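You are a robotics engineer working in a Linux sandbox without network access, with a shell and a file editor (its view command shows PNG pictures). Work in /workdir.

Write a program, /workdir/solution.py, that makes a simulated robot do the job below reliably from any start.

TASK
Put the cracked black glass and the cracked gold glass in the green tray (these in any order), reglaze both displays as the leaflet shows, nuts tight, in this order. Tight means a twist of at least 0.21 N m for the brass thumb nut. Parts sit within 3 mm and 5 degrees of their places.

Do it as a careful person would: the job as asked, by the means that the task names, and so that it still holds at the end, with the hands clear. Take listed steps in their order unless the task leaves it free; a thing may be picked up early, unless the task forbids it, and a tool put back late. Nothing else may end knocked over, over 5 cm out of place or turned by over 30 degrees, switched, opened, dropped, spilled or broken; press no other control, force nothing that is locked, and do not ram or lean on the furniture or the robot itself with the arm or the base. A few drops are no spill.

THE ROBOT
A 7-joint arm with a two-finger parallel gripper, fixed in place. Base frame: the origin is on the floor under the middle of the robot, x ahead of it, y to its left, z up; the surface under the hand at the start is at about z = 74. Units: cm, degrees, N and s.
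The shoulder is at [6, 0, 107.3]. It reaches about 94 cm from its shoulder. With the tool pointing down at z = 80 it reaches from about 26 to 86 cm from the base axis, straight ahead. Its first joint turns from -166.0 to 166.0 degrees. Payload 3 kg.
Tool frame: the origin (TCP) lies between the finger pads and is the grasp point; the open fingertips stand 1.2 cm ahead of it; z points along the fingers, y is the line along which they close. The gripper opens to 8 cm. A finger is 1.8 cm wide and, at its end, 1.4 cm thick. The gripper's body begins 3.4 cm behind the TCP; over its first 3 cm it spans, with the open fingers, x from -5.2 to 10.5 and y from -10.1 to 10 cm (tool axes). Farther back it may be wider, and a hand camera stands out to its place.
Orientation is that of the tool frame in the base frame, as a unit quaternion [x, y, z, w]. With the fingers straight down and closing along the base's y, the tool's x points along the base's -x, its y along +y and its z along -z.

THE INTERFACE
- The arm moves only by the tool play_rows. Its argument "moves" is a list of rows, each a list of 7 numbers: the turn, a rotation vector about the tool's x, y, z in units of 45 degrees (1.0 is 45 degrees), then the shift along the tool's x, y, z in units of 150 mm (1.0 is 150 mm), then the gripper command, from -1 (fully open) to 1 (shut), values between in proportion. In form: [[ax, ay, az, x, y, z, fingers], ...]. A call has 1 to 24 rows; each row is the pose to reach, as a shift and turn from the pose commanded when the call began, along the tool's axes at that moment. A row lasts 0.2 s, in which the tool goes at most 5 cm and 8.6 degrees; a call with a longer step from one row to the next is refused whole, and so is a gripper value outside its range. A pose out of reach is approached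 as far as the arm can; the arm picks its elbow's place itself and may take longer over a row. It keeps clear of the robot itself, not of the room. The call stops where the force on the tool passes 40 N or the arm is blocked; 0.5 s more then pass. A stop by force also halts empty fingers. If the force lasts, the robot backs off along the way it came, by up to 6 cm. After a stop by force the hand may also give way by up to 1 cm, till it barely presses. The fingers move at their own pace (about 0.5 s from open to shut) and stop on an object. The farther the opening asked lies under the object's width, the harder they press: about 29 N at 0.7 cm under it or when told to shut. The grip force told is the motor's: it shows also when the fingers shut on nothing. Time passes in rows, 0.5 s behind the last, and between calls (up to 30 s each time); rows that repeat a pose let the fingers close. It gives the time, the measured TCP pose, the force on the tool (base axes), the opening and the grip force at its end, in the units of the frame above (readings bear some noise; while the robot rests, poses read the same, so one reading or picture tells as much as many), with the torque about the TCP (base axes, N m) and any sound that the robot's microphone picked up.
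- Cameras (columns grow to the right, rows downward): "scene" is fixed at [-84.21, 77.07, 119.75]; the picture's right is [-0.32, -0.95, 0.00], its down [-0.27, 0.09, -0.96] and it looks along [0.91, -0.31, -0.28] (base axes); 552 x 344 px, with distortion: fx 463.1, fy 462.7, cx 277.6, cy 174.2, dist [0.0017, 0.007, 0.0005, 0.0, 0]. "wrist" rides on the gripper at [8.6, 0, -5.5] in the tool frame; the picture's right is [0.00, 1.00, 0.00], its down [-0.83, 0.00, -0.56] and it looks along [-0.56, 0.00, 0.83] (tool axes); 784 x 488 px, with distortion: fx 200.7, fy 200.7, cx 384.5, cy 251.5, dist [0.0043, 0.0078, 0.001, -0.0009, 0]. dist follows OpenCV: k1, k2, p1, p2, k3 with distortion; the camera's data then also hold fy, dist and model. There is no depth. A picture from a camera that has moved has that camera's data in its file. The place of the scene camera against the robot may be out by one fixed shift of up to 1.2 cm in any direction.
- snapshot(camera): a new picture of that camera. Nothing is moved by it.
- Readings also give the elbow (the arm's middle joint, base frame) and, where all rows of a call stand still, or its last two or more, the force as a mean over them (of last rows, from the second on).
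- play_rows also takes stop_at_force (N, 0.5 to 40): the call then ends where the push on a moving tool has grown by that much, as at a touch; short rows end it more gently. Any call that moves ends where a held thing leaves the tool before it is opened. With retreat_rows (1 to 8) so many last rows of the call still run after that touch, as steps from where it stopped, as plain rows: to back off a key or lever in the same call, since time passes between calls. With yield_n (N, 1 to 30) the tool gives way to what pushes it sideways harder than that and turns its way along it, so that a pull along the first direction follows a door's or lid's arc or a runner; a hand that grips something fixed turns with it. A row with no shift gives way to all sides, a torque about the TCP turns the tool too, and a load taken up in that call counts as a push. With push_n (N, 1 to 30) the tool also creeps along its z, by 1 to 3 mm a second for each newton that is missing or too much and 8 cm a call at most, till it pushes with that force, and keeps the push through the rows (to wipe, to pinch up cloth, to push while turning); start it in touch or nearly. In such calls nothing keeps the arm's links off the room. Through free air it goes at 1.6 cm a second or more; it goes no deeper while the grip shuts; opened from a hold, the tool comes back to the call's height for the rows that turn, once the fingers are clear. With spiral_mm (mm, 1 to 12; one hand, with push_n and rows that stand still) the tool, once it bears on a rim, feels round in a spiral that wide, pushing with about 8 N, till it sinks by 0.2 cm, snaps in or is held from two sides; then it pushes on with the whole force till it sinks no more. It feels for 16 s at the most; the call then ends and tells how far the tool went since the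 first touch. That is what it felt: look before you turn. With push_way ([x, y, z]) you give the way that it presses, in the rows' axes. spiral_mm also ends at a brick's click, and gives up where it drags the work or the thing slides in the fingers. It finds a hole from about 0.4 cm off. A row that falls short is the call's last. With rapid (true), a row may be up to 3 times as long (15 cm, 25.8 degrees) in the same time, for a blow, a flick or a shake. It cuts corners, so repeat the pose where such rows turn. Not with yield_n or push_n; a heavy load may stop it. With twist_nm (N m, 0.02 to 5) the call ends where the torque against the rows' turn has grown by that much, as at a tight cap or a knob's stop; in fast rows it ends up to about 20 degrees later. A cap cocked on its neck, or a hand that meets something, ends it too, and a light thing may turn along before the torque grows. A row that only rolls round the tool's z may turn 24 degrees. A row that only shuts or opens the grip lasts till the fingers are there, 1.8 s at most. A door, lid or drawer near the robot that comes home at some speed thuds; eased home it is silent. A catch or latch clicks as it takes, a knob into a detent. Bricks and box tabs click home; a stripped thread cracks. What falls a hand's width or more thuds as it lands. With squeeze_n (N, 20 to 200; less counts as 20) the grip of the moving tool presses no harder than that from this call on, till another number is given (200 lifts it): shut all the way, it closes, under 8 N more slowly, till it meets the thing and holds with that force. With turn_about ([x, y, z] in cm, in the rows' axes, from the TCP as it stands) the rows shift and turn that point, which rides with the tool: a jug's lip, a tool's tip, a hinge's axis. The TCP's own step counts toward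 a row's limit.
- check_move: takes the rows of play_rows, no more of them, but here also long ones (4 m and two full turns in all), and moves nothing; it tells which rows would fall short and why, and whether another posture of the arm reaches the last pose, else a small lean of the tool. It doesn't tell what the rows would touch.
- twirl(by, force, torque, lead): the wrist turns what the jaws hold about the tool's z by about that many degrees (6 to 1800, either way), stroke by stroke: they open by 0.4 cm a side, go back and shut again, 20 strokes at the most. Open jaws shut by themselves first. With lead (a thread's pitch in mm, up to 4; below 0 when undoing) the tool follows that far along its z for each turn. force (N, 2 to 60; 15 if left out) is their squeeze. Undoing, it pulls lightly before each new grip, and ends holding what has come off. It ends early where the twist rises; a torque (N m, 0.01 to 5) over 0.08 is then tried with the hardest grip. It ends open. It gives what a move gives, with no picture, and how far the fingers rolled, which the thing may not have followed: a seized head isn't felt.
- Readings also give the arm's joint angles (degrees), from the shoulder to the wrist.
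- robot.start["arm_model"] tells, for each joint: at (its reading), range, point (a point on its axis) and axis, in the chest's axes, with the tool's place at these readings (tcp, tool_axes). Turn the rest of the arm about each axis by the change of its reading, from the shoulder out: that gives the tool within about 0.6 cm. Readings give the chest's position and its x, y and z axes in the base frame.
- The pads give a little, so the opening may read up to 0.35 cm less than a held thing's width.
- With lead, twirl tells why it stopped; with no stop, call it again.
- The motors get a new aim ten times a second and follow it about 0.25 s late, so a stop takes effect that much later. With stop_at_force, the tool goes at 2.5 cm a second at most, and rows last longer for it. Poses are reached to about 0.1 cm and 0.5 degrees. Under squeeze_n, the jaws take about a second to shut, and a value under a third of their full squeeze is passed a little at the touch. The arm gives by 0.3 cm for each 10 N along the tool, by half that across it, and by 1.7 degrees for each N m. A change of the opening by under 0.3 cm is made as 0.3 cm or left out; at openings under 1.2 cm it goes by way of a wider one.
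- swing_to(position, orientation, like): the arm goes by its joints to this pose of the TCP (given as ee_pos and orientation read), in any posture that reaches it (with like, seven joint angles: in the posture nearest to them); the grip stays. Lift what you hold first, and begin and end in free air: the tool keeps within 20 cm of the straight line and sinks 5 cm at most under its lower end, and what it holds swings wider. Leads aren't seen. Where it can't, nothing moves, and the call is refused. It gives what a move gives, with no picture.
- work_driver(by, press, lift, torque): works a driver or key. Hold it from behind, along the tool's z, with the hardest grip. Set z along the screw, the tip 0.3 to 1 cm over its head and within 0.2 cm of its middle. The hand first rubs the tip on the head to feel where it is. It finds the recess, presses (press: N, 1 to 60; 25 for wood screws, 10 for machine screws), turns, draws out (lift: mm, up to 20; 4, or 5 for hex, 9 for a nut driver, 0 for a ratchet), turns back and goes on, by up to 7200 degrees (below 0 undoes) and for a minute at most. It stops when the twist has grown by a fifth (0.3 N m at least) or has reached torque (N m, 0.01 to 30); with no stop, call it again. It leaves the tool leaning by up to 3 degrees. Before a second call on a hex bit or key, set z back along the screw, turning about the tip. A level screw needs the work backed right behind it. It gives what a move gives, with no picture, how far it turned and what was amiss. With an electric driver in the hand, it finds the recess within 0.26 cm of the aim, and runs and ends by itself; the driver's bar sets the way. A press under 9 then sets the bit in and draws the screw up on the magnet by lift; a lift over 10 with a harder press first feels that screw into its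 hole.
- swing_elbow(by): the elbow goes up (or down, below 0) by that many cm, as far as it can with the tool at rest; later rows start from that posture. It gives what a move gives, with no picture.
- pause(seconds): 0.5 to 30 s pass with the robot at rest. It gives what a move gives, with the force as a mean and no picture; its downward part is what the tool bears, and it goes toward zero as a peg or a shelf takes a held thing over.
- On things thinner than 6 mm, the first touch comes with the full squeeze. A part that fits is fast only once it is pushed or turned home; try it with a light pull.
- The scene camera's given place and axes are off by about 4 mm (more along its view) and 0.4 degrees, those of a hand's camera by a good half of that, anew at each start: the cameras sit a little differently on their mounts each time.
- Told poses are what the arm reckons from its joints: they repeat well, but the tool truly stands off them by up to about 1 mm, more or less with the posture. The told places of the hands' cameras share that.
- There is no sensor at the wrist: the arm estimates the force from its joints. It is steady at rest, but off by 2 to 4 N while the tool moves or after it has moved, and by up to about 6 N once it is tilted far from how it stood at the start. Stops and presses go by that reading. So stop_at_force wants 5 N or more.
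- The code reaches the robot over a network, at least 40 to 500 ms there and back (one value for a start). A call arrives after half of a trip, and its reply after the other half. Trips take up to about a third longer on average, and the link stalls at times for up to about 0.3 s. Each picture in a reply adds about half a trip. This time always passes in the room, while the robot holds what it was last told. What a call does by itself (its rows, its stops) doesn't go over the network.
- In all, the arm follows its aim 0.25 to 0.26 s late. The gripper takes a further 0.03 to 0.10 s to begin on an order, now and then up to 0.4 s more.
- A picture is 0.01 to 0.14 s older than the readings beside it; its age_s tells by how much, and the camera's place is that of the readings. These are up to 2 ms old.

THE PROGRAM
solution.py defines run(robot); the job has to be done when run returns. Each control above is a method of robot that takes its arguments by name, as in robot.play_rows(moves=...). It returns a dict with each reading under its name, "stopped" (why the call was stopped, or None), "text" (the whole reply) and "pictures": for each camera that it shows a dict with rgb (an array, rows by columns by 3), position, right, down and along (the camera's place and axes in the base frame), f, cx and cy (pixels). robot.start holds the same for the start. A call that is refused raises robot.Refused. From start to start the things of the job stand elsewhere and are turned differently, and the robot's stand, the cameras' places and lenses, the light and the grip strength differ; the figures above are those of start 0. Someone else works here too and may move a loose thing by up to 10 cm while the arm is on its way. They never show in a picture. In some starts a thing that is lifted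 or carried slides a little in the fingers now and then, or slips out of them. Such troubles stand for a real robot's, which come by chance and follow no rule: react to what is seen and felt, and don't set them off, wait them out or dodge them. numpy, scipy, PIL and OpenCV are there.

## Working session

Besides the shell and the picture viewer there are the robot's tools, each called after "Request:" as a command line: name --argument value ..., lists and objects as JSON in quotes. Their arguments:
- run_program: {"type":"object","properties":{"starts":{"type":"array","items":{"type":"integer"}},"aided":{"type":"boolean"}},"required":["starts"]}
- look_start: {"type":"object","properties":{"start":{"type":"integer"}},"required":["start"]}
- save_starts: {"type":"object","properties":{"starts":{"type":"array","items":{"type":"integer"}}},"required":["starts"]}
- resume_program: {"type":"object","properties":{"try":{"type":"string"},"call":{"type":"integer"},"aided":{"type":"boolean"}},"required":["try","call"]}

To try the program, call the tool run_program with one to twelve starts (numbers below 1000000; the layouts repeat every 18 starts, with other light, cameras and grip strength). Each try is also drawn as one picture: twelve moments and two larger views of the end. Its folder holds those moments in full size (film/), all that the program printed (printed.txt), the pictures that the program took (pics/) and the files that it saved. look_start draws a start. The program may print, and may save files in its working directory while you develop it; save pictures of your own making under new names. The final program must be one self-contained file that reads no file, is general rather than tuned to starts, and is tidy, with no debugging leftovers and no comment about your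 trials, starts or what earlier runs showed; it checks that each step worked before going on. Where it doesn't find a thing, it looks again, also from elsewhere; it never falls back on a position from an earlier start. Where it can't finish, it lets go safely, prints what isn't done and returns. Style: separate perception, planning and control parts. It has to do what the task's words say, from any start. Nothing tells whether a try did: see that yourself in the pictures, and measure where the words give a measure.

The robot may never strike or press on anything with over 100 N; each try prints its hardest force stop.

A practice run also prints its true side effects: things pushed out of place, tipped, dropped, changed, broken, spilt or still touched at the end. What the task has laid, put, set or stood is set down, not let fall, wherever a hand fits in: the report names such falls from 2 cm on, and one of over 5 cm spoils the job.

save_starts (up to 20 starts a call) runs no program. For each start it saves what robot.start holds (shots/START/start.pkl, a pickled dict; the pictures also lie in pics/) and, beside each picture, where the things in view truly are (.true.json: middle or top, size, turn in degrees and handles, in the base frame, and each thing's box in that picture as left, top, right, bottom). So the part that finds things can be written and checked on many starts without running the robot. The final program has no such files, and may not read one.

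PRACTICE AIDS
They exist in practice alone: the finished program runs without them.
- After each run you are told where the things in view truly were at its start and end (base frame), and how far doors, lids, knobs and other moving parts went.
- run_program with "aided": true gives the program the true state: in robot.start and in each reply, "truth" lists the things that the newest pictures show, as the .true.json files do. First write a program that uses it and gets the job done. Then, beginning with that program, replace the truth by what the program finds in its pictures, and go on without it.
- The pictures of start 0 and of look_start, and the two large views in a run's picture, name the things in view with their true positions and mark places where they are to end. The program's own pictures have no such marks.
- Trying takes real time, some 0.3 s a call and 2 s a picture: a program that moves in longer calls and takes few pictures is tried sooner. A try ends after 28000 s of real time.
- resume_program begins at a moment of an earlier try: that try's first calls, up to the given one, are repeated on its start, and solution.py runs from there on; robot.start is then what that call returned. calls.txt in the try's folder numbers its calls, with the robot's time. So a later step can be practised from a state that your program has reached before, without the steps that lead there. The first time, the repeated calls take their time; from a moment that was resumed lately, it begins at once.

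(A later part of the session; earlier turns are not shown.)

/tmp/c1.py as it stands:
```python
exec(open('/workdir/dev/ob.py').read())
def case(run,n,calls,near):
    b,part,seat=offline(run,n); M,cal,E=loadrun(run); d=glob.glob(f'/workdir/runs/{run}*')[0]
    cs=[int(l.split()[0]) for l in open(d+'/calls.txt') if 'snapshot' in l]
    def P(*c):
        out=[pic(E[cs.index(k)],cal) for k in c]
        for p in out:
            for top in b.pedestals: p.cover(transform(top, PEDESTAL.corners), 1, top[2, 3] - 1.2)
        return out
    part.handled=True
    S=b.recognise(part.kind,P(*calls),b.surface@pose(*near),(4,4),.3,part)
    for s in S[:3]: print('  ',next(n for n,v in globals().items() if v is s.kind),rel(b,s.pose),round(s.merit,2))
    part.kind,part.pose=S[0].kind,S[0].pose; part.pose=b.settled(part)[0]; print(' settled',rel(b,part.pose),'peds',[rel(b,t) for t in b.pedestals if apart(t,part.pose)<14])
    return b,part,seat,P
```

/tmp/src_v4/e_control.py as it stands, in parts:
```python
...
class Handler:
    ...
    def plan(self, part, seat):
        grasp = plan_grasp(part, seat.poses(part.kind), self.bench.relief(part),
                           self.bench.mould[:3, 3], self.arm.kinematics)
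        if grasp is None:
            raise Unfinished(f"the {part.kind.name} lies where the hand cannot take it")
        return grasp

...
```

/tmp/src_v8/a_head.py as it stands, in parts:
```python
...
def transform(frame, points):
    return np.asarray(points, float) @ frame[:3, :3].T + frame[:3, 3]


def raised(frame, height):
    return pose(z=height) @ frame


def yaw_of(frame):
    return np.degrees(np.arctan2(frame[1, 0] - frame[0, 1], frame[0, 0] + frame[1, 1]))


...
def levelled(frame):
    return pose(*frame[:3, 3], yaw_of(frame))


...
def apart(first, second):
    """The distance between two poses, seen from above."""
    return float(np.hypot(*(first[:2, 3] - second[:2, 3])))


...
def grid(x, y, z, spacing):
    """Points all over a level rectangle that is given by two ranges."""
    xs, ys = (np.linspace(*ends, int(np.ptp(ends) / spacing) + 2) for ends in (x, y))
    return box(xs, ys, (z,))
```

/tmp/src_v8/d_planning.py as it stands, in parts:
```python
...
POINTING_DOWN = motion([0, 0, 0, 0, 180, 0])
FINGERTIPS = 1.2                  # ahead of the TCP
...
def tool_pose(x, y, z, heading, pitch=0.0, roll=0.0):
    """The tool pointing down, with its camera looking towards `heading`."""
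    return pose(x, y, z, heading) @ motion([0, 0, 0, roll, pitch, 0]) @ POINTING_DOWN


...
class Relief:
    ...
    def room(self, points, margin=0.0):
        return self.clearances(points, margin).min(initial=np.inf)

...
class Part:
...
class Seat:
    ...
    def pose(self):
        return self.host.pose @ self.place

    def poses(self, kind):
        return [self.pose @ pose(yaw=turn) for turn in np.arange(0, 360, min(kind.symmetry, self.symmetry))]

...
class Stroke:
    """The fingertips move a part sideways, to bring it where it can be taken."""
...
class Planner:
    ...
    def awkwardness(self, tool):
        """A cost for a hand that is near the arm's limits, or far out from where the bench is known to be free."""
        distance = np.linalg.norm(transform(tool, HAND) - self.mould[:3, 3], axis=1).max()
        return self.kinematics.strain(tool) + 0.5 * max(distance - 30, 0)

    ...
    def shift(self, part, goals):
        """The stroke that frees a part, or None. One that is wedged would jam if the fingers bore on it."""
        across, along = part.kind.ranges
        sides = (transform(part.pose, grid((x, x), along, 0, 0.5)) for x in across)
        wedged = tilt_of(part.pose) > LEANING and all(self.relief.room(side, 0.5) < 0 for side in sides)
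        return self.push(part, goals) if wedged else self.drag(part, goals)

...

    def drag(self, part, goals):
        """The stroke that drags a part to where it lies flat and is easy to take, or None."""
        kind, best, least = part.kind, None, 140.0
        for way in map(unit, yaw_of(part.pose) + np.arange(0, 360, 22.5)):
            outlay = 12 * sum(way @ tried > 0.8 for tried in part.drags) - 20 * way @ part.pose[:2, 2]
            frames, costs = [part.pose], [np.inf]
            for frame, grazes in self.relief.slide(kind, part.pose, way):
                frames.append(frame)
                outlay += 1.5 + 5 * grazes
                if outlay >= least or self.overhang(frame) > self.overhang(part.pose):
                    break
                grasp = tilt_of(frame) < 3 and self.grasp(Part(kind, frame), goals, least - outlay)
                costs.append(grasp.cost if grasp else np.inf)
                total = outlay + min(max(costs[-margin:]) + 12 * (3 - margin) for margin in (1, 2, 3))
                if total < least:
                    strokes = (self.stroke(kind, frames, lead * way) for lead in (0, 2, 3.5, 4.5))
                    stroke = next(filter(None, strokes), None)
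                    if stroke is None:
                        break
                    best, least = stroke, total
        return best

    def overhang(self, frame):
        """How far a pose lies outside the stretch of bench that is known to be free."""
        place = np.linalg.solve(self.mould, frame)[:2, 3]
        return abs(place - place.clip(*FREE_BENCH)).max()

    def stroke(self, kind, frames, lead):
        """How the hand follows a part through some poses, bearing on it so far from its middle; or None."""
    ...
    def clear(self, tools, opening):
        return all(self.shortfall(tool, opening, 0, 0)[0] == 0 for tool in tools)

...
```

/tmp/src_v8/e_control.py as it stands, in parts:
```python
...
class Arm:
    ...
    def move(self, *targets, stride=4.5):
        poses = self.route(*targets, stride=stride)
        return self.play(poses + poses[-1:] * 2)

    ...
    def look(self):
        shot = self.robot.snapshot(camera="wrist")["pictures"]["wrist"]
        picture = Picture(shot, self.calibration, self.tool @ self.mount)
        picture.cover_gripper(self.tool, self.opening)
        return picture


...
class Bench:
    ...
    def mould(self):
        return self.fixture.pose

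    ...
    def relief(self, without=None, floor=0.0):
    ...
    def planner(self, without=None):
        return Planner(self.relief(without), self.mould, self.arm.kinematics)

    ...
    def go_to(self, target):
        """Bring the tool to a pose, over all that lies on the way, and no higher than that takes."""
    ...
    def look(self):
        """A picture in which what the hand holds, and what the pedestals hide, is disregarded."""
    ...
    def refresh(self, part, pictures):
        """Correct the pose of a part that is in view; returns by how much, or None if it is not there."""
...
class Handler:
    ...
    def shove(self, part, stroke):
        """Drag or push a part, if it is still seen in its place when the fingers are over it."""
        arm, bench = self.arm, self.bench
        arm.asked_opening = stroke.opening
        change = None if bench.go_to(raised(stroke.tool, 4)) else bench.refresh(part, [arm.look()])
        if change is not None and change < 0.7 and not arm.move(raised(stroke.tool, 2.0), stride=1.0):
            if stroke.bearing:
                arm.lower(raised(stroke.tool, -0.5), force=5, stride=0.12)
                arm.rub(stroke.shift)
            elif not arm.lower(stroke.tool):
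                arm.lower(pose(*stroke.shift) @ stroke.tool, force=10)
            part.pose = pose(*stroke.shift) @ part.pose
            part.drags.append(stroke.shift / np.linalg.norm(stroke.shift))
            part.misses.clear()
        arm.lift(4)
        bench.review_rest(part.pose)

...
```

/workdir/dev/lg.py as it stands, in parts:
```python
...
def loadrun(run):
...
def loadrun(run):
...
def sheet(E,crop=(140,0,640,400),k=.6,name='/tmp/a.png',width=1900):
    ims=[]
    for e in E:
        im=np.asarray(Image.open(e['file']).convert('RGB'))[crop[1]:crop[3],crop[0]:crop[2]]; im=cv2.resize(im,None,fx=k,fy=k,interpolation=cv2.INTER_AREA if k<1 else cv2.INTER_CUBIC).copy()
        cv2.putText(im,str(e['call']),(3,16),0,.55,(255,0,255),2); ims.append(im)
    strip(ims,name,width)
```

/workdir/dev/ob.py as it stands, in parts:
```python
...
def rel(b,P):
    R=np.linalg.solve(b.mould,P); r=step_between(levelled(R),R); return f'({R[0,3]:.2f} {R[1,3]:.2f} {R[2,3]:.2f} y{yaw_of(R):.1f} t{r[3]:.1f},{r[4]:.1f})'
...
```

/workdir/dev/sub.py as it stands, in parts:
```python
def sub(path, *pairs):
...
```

View /tmp/a.png

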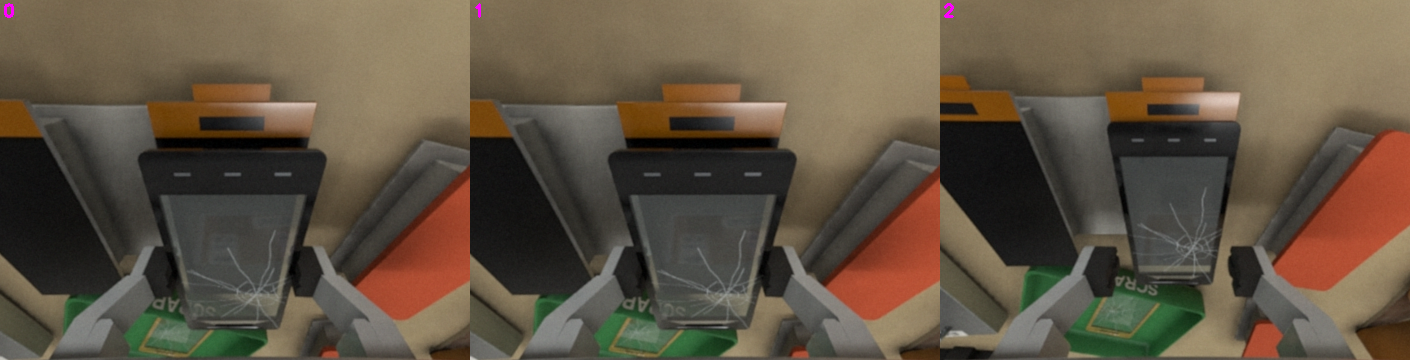

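Request:
resume_program --try "090_start804" --call 66

```text
start 804: the program ran to its end; ended at 117 s after 4 calls; force stops 0; side effects: gp cracked0 was dropped, not set down; cracked black glass was let fall 12 cm into its place; picture: runs/093_start804/film.png
truly, at the start (base frame, cm): cracked black glass middle [15.4, 60.8, 76.8], turned -46.0 degrees; scrap top [31.1, 66.0, 74.4], turned -72.0 degrees; cracked gold glass middle [21.8, 54.2, 76.8], turned -46.0 degrees; bare display middle [14.2, 59.7, 76.6], turned -46.0 degrees; new white glass middle [55.6, 22.1, 76.6], turned -38.0 degrees; orange press pad middle [8.5, 68.9, 76.7], turned -59.0 degrees; black guide bar middle [55.2, 58.1, 74.7], turned -61.0 degrees; bare display middle [20.6, 53.1, 76.6], turned -46.0 degrees; new white glass middle [62.8, 16.4, 76.6], turned -38.0 degrees; orange press pad middle [21.2, 81.4, 76.7], turned -44.0 degrees; black guide bar middle [28.9, 37.3, 74.7], turned 139.0 degrees; clear press plate middle [70.5, 35.2, 75.7], turned -57.0 degrees; brass thumb nut middle [46.2, 23.5, 74.7], turned 52.0 degrees; brass thumb nut middle [36.4, 20.8, 74.7], turned -86.0 degrees; display rest middle [17.4, 56.4, 75.2], turned -46.0 degrees; press pad rest middle [8.5, 68.9, 75.2], turned -59.0 degrees
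truly, at the end (base frame, cm): cracked black glass middle [30.1, 69.1, 75.7], turned -23.0 degrees; scrap top [31.1, 66.0, 74.4], turned -72.0 degrees; cracked gold glass middle [30.7, 67.6, 74.5], turned -73.0 degrees; bare display middle [14.2, 59.7, 76.6], turned -46.0 degrees; new white glass middle [55.6, 22.1, 76.6], turned -38.0 degrees; orange press pad middle [8.5, 68.9, 76.7], turned -59.0 degrees; black guide bar middle [55.2, 58.1, 74.7], turned -61.0 degrees; bare display middle [20.6, 53.1, 76.6], turned -46.0 degrees; new white glass middle [62.8, 16.4, 76.6], turned -38.0 degrees; orange press pad middle [21.2, 81.4, 76.7], turned -44.0 degrees; black guide bar middle [28.9, 37.3, 74.7], turned 139.0 degrees; clear press plate middle [70.5, 35.2, 75.7], turned -57.0 degrees; brass thumb nut middle [46.2, 23.5, 74.7], turned 52.0 degrees; brass thumb nut middle [36.4, 20.8, 74.7], turned -86.0 degrees; green tray middle [31.1, 66.0, 75.2], turned -72.0 degrees; press pad rest middle [21.2, 81.4, 75.2], turned -44.0 degrees
```

```bash
cd /workdir; d=$(ls -d runs/* | tail -1); cut -c1-230 $d/o.txt; sed -n 52,72p runs/090_start804/calls.txt | tr '\n' ';'; python3 - $d <<'E'
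exec(open('/workdir/dev/lg.py').read())
fs=sorted(glob.glob(sys.argv[1]+'/pics/*_wrist.png'))[-2:]
M,cal,E=loadrun('090_start804'); calls=[int(l.split()[0]) for l in open('runs/090_start804/calls.txt') if 'snapshot' in l]
print(len(calls),len(E),[(c,e['call'],e['tool'][:3,3].round(1).tolist()) for c,e in zip(calls,E) if 55<c<70])
sheet([dict(file=f,call=i) for i,f in enumerate(fs)]+[e for c,e in zip(calls,E) if c==67],crop=(150,20,620,420),k=1)
E
```

```text
start [28.95 69.66 89.16] 5.71 28.9 [0.0, -2.2, 1.5] 115.0 None f: [100.0, -260.0] chest position: [-0.02, -0.01, 107.3] chest axes: [[1.0, 0.0, 0.0], [0.0, 1.0, 0.0], [0.0, 0.0, 1.0]]
lift [28.93 69.68 91.21] 5.71 0.0 [-0.3, -1.0, -0.3] 116.8 None 260.0] chest position: [-0.02, -0.01, 107.3] chest axes: [[1.0, 0.0, 0.0], [0.0, 1.0, 0.0], [0.0, 0.0, 1.0]] heard: thud
52 93.6 s play_rows;53 95.8 s play_rows;54 95.9 s snapshot;55 97.4 s play_rows;56 99.2 s play_rows;57 99.3 s snapshot;58 102.1 s play_rows;59 102.2 s snapshot;60 104.7 s play_rows;61 106.3 s play_rows;62 109.4 s play_rows;63 109.5 s snapshot;64 111.0 s play_rows;65 112.3 s play_rows;66 115.2 s play_rows;67 115.3 s snapshot;68 117.0 s play_rows;69 117.1 s snapshot;70 119.8 s play_rows;71 119.9 s snapshot;72 121.6 s play_rows;181 181 [(57, 70, [30.8, 67.5, 79.8]), (59, 73, [15.4, 60.8, 81.3]), (63, 78, [15.4, 60.9, 77.0]), (67, 83, [29.0, 69.6, 88.9]), (69, 85, [34.8, 63.9, 88.9])]
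```

View /tmp/a.png

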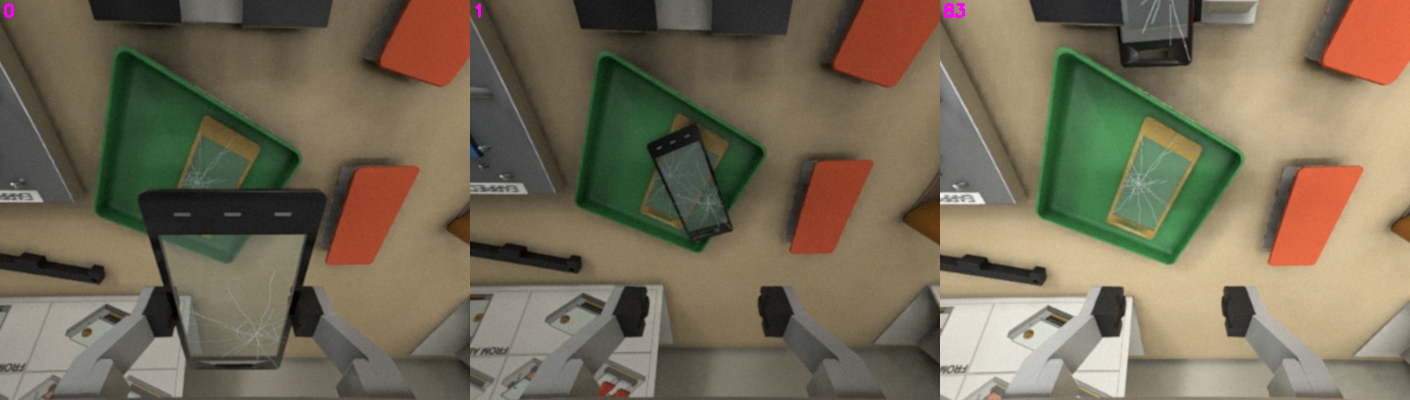

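```bash
cd /workdir; python3 - <<'E'
exec(open('dev/sub.py').read())
sub('src/d_planning.py',
(('        return self.push(part, goals) if wedged','    def drag(self'),'''        plans = (self.push, self.drag) if wedged else (self.drag, self.push)
        return next(filter(None, (plan(part, goals) for plan in plans)), None)

    def push(self, part, goals):
        """The stroke that pushes a part by one end till the other can be taken, or else far along; or None."""
        kind, best, least = part.kind, None, np.inf
        for turn, length in product((0, 180), (1.5, 2.5, 3.5, 4.5, 6)):
            frame = part.pose @ pose(yaw=turn)
            way, end = levelled(frame)[:2, 1], kind.size[1] / 2
            if self.relief.room(transform(frame, grid((-2, 2), (end, end + length + 0.5), 0, 0.5))) < -0.3:
                continue
            moved = pose(*length * way) @ part.pose
            grasp = self.grasp(Part(kind, moved), goals)
            backwards = sum(way @ tried < -0.8 for tried in part.drags)
            outlay = grasp.cost + length if grasp else 200 - 10 * length + 30 * backwards + 10 * self.overhang(moved)
            for spot, (side, reach) in product((0, 0.7, -0.7, 1.4, -1.4, 2.1, -2.1), ((90, 0.9), (0, 1.4), (180, 1.4))):
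                tool = tool_pose(*transform(frame, (spot, -end - reach - 0.5, 0)), yaw_of(frame) + side)
                tools = [pose(*way * s, FINGERTIPS - 0.5) @ tool for s in np.linspace(0, length + 0.5, 8)]
                cost = outlay + 3 * abs(spot) + self.awkwardness(tools[0])
                if cost < least and self.clear(tools, 0):
                    best, least = Stroke(tools[0], 0, way * (length + 0.5), bearing=False), cost
        return best

'''))
sub('src/e_control.py',
(('        """Drag or push a part, if it is still','            if stroke.bearing:'),'''        """Drag or push a part, if it is seen in its place from over it, or has been found there once more."""
        arm, bench = self.arm, self.bench
        again = any(apart(miss, stroke.tool) < 1.5 for miss in part.misses)
        part.misses.append(stroke.tool)
        arm.asked_opening = stroke.opening
        if bench.go_to(raised(stroke.tool, 4)):
            return
        change = 0.0 if again else bench.refresh(part, [arm.look()])
        if change is not None and change < 0.7 and not arm.move(raised(stroke.tool, 2.0), stride=1.0):
'''))
E
python3 - <<'E'
exec(open('/tmp/c1.py').read())
def show(b,part,seat):
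    t=time.time(); k=b.planner(part).shift(part,seat.poses(part.kind)); print(' ->',k and (rel(b,k.tool@POINTING_DOWN),k.shift@b.mould[:2,:2],k.bearing),round(time.time()-t,1)); return k
b,part,seat,P=case('090_start803',3,(131,133,135),(-12.3,0))
for _ in range(3):
    k=show(b,part,seat)
    if not k: break
    part.pose=pose(*k.shift*(1-.5/np.linalg.norm(k.shift)))@part.pose; part.drags.append(k.shift/np.linalg.norm(k.shift))
b,part,seat,P=case('090_start804',1,(79,81,83),(-26.7,-7.8)); show(b,part,seat)
E
cat dev/drop.py; cat dev/falls.py
```

```text
   DISPLAY (-12.28 0.00 -0.19 y4.3 t-0.5,-44.0) 0.83
 settled (-12.28 0.00 0.10 y4.3 t-0.5,-44.0) peds ['(-16.55 -2.25 0.50 y4.6 t0.0,0.0)', '(-25.76 -2.94 0.50 y4.3 t0.0,0.0)']
 -> ('(-12.31 7.52 1.22 y-175.7 t0.0,-0.0)', array([ 0.49, -6.48]), False) 3.7
 -> ('(-11.86 1.54 1.22 y-175.7 t0.0,-0.0)', array([ 0.49, -6.48]), False) 6.4
 -> ('(-11.52 -11.97 1.45 y-179.9 t0.0,-0.0)', array([-4.32, -2.24]), True) 0.8
   BLACK_GLASS (-26.69 -7.96 -0.34 y-1.2 t-0.8,21.0) 0.72
 settled (-26.69 -7.96 -0.34 y-1.2 t-0.8,21.0) peds ['(-21.87 -9.30 0.50 y-1.1 t0.0,0.0)', '(-31.06 -9.25 0.50 y-1.1 t0.0,0.0)']
 -> ('(-28.51 -0.42 1.01 y-91.2 t-0.0,-0.0)', array([-0.04, -2.  ]), False) 1.9


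# ---- dev: lets parts go on their way, to practise the recovery ----
DROP_CHANCE = 0.5; SKIP_TIGHTEN = True; MAX_FINDS = 9
_rng = np.random.default_rng(); _D = dict(k=None, done=set(), finds=0)
_gt = Bench.go_to
def go_to(s, target):
    load = s.load
    if sys._getframe(1).f_code.co_name == 'carry' and load and id(load) not in _D['done']:
        _D['done'].add(id(load))
        if _rng.random() < DROP_CHANCE:
            _D['k'] = int(_rng.integers(1, 15)); r = _gt(s, target)
            if _D['k'] is not None: _D['k'] = 0; s.arm.play([s.arm.aim] * 3)
            _S['job'].handler.holds(load); note(f'  LET FALL #{_S["robot"].n} at {_rel(load.pose)}')
            return r
    return _gt(s, target)
Bench.go_to = go_to
_pl = Arm.play
def play(s, poses, **o):
    k = _D['k']
    if k is None: return _pl(s, poses, **o)
    if k + 2 > len(poses) or k + 2 > 24:
        _D['k'] = max(k - len(poses) + 2, 0); return _pl(s, poses, **o)
    _D['k'] = None; f = 1 - 2 * s.asked_opening / 8; g = max(-1, f - 2 * 2.2 / 8)
    rows = [[*map(float, t[3:] / 45), *map(float, t[:3] / 15), float(f if i < k else g)] for i, t in enumerate(step_between(s.aim, p) for p in poses[:k + 2])]
    s.reading = s.robot.play_rows(moves=rows); s.aim = s.tool; _pl(s, [s.aim] * 3); return 'dropped'
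Arm.play = play
_fa = Bench.find_again
def find_again(s, part):
    _D['finds'] += 1
    if _D['finds'] > MAX_FINDS: raise Unfinished('too many finds')
    return _fa(s, part)
Bench.find_again = find_again
_tr = Handler.transfer
def transfer(s, part, seat):
    _D['finds'] = 0
    try: return _tr(s, part, seat)
    except Unfinished as e:
        note('  FAILED', e); raise
Handler.transfer = transfer
_tn = Job.tighten_nuts
Job.tighten_nuts = lambda s: None if SKIP_TIGHTEN else _tn(s)
import sys,re,glob
for d in sorted(sum((glob.glob(f'/workdir/runs/{a}*') for a in sys.argv[1:]),[])):
    cur=None;out=[]
    for l in open(d+'/trace.txt'):
        m=re.match(r'(\w[\w ]+) at \(',l)
        if m: cur=dict(n=m[1].split()[-2][:3]+m[1].split()[-1][:2],ev='',t=''); out.append(cur); continue
        if cur is None: continue
        if 'LET FALL' in l: cur['ev']+=' '+l.split()[2]
        if 'TRUTH' in l and not cur['t']: g=re.findall(r'-?[\d.]+',l); cur['t']=1; cur['ev']+=f' ({float(g[0]):.0f},{float(g[1]):.0f},{float(g[2])+2:.1f} t{g[-1]}) '
        if 'grasp h' in l and cur['t']: cur['ev']+='g'
        if 'grasp NONE' in l: cur['ev']+='N'
        if 'left the tool' in l: cur['ev']+='[DROP]'
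        if 'DRAG' in l: cur['ev']+='D'
        if 'TIP' in l: cur['ev']+='T'
        if 'HAS_MOVED' in l: cur['ev']+='M'
        if 'put_back holding=True' in l: cur['ev']+='P'
        if 'FAILED' in l: cur['ev']+=' FAIL:'+l.split()[-1]
    print(d.split('/')[-1][4:],' | '.join(o['n']+o['ev'] for o in out if o['ev']))
```

```bash
cd /workdir && ls src dev && wc -l src/*.py && cat build.sh && cat dev/drop.py && cat dev/mk2.py
```

```text
dev:
ba.py
base0.py
cals.pkl
cam0.py
det.py
dims.py
drop.py
ds.py
errs.py
exp1.py
exp2.py
exp3.py
exp4.py
exp5.py
exp6.py
falls.pkl
falls.py
fb.py
fe.py
fl.py
ik.py
lay.py
lg.py
m1.json
m1.py
m2.py
m3.pkl
m3.py
m4.pkl
m4.py
m5.pkl
m5.py
m6.py
mk.py
mk2.py
mont.py
moulds.pkl
ob.py
refit.py
s1.py
s2.py
s3.py
st.py
sub.py
t1.py
tight1.py
trace.py

src:
a_head.py
b_parts.py
c_perception.py
d_planning.py
e_control.py
f_job.py
   83 src/a_head.py
  256 src/b_parts.py
  341 src/c_perception.py
  405 src/d_planning.py
  690 src/e_control.py
  155 src/f_job.py
 1930 total
#!/bin/bash
# usage: build.sh [extra dev files...]
cd /workdir; cat src/*.py "$@" > solution.py; python3 -m py_compile solution.py && wc -l solution.py


# ---- dev: lets parts go on their way, to practise the recovery ----
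DROP_CHANCE = 0.5; SKIP_TIGHTEN = True; MAX_FINDS = 9
_rng = np.random.default_rng(); _D = dict(k=None, done=set(), finds=0)
_gt = Bench.go_to
def go_to(s, target):
    load = s.load
    if sys._getframe(1).f_code.co_name == 'carry' and load and id(load) not in _D['done']:
        _D['done'].add(id(load))
        if _rng.random() < DROP_CHANCE:
            _D['k'] = int(_rng.integers(1, 15)); r = _gt(s, target)
            if _D['k'] is not None: _D['k'] = 0; s.arm.play([s.arm.aim] * 3)
            _S['job'].handler.holds(load); note(f'  LET FALL #{_S["robot"].n} at {_rel(load.pose)}')
            return r
    return _gt(s, target)
Bench.go_to = go_to
_pl = Arm.play
def play(s, poses, **o):
    k = _D['k']
    if k is None: return _pl(s, poses, **o)
    if k + 2 > len(poses) or k + 2 > 24:
        _D['k'] = max(k - len(poses) + 2, 0); return _pl(s, poses, **o)
    _D['k'] = None; f = 1 - 2 * s.asked_opening / 8; g = max(-1, f - 2 * 2.2 / 8)
    rows = [[*map(float, t[3:] / 45), *map(float, t[:3] / 15), float(f if i < k else g)] for i, t in enumerate(step_between(s.aim, p) for p in poses[:k + 2])]
    s.reading = s.robot.play_rows(moves=rows); s.aim = s.tool; _pl(s, [s.aim] * 3); return 'dropped'
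Arm.play = play
_fa = Bench.find_again
def find_again(s, part):
    _D['finds'] += 1
    if _D['finds'] > MAX_FINDS: raise Unfinished('too many finds')
    return _fa(s, part)
Bench.find_again = find_again
_tr = Handler.transfer
def transfer(s, part, seat):
    _D['finds'] = 0
    try: return _tr(s, part, seat)
    except Unfinished as e:
        note('  FAILED', e); raise
Handler.transfer = transfer
_tn = Job.tighten_nuts
Job.tighten_nuts = lambda s: None if SKIP_TIGHTEN else _tn(s)
# usage: mk2.py <run> <transfers done> <further transfers|99> [extra dev files] -> solution.py that resumes inside the next transfer
import sys,base64,subprocess,os
exec(open('/workdir/dev/lg.py').read())
M,cal,E=loadrun(sys.argv[1])
class A: pass
b=Bench(A()); b.fixture.pose=M; b.survey=lambda v:[pic(e,cal) for e in E[10:16] if abs(e['tool'][2,3]-M[2,3]-24)<1][:3]; b.take_stock()
print([p.kind.name.split()[-1] for p in b.parts],len(b.pedestals),len(b.leaflets))
blob=base64.b64encode(pickle.dumps(dict(M=M.tolist(),cal=cal.values.tolist(),mount=E[0]['mount'].tolist(),leaflets=[l.tolist() for l in b.leaflets],pedestals=[l.tolist() for l in b.pedestals],parts=[(p.kind.name,p.pose.tolist()) for p in b.parts]))).decode()
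open('/tmp/body.py','w').write(f'''

import base64
_B = pickle.loads(base64.b64decode("{blob}")); _N = dict(done={sys.argv[2]}, more={sys.argv[3]}, n=0); AT_TOOL = True
def _prepare(robot):
    st = robot.start; st.setdefault('arm_model', dict(point=[[5.97, 0, 0]])); st.setdefault('chest position', [0.03, 0, 107.3])
    if 'wrist' not in (st.get('pictures') or {{}}): st['pictures'] = robot.r.snapshot(camera='wrist')['pictures']
    return robot
def get_ready(job):
    arm, b = job.arm, job.bench; arm.mount = np.array(_B['mount']); arm.calibration.values = np.array(_B['cal']); arm.asked_opening = arm.opening
    b.fixture.pose = np.array(_B['M']); LOG.append((b.mould, arm.calibration.values.copy())); K = {{k.name: k for k in (*b.LOOSE_KINDS, DISPLAY)}}
    b.leaflets, b.pedestals = [list(map(np.array, _B[k])) for k in ('leaflets', 'pedestals')]; b.parts = [Part(K[n], np.array(p)) for n, p in _B['parts']]
Job.get_ready = get_ready
_t2, _l2 = Handler.transfer, Bench.locate
def transfer(s, part, seat):
    _N['n'] += 1
    if _N['n'] <= _N['done']:
        part.pose, part.host = seat.pose, seat.host; return part
    if _N['n'] > _N['done'] + _N['more']: raise Unfinished('enough')
    if _N['n'] == _N['done'] + 1:
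        _N['live'] = True
        if AT_TOOL: part.pose = pose(*s.arm.tool[:3, 3], yaw_of(s.bench.mould) + {os.environ.get('YAW', 0)}); part.handled = True
        s.arm.lift(3); s.bench.find_again(part, seat.host); s.make_ready(part, seat)
    return _t2(s, part, seat)
Handler.transfer = transfer
if {os.environ.get('OLD', 0)}: Job.sides = lambda s, k: (1, -1)
Bench.locate = lambda s, h: _l2(s, h) if _N.get('live') else None
''')
subprocess.run(['/workdir/build.sh','dev/trace.py','/tmp/body.py']+sys.argv[4:])
```

```bash
cd /workdir && diff /tmp/src_v8/d_planning.py src/d_planning.py; diff /tmp/src_v8/e_control.py src/e_control.py; ls runs | tail -12
```

```text
293c293,294
<         return self.push(part, goals) if wedged else self.drag(part, goals)
---
>         plans = (self.push, self.drag) if wedged else (self.drag, self.push)
>         return next(filter(None, (plan(part, goals) for plan in plans)), None)
296c297
<         """The stroke that pushes a part by one end till the other can be taken, or None."""
---
>         """The stroke that pushes a part by one end till the other can be taken, or else far along; or None."""
298c299
<         for turn, length in product((0, 180), (1.5, 2.5, 3.5, 4.5)):
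---
>         for turn, length in product((0, 180), (1.5, 2.5, 3.5, 4.5, 6)):
301,306c302,311
<             ahead = transform(frame, grid((-2, 2), (end, end + length + 0.5), 0, 0.5))
<             grasp = self.relief.room(ahead) > -0.3 and self.grasp(Part(kind, pose(*length * way) @ part.pose), goals)
<             for side, reach in ((90, 0.9), (0, 1.4), (180, 1.4)) if grasp else ():
<                 tool = tool_pose(*transform(frame, (0, -end - reach - 0.6, 0)), yaw_of(frame) + side)
<                 tools = [pose(*way * s, FINGERTIPS - 0.5) @ tool for s in np.linspace(0, length + 0.6, 6)]
<                 cost = grasp.cost + self.awkwardness(tools[0]) + length
---
>             if self.relief.room(transform(frame, grid((-2, 2), (end, end + length + 0.5), 0, 0.5))) < -0.3:
>                 continue
>             moved = pose(*length * way) @ part.pose
>             grasp = self.grasp(Part(kind, moved), goals)
>             backwards = sum(way @ tried < -0.8 for tried in part.drags)
>             outlay = grasp.cost + length if grasp else 200 - 10 * length + 30 * backwards + 10 * self.overhang(moved)
>             for spot, (side, reach) in product((0, 0.7, -0.7, 1.4, -1.4, 2.1, -2.1), ((90, 0.9), (0, 1.4), (180, 1.4))):
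>                 tool = tool_pose(*transform(frame, (spot, -end - reach - 0.5, 0)), yaw_of(frame) + side)
>                 tools = [pose(*way * s, FINGERTIPS - 0.5) @ tool for s in np.linspace(0, length + 0.5, 8)]
>                 cost = outlay + 3 * abs(spot) + self.awkwardness(tools[0])
308c313
<                     best, least = Stroke(tools[0], 0, way * (length + 0.6), bearing=False), cost
---
>                     best, least = Stroke(tools[0], 0, way * (length + 0.5), bearing=False), cost
475c475
<         """Drag or push a part, if it is still seen in its place when the fingers are over it."""
---
>         """Drag or push a part, if it is seen in its place from over it, or has been found there once more."""
476a477,478
>         again = any(apart(miss, stroke.tool) < 1.5 for miss in part.misses)
>         part.misses.append(stroke.tool)
478c480,482
<         change = None if bench.go_to(raised(stroke.tool, 4)) else bench.refresh(part, [arm.look()])
---
>         if bench.go_to(raised(stroke.tool, 4)):
>             return
>         change = 0.0 if again else bench.refresh(part, [arm.look()])
090_start803
090_start804
090_start805
090_start806
090_start807
090_start808
090_start809
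090_start810
090_start811
091_start804
092_start804
093_start804
```

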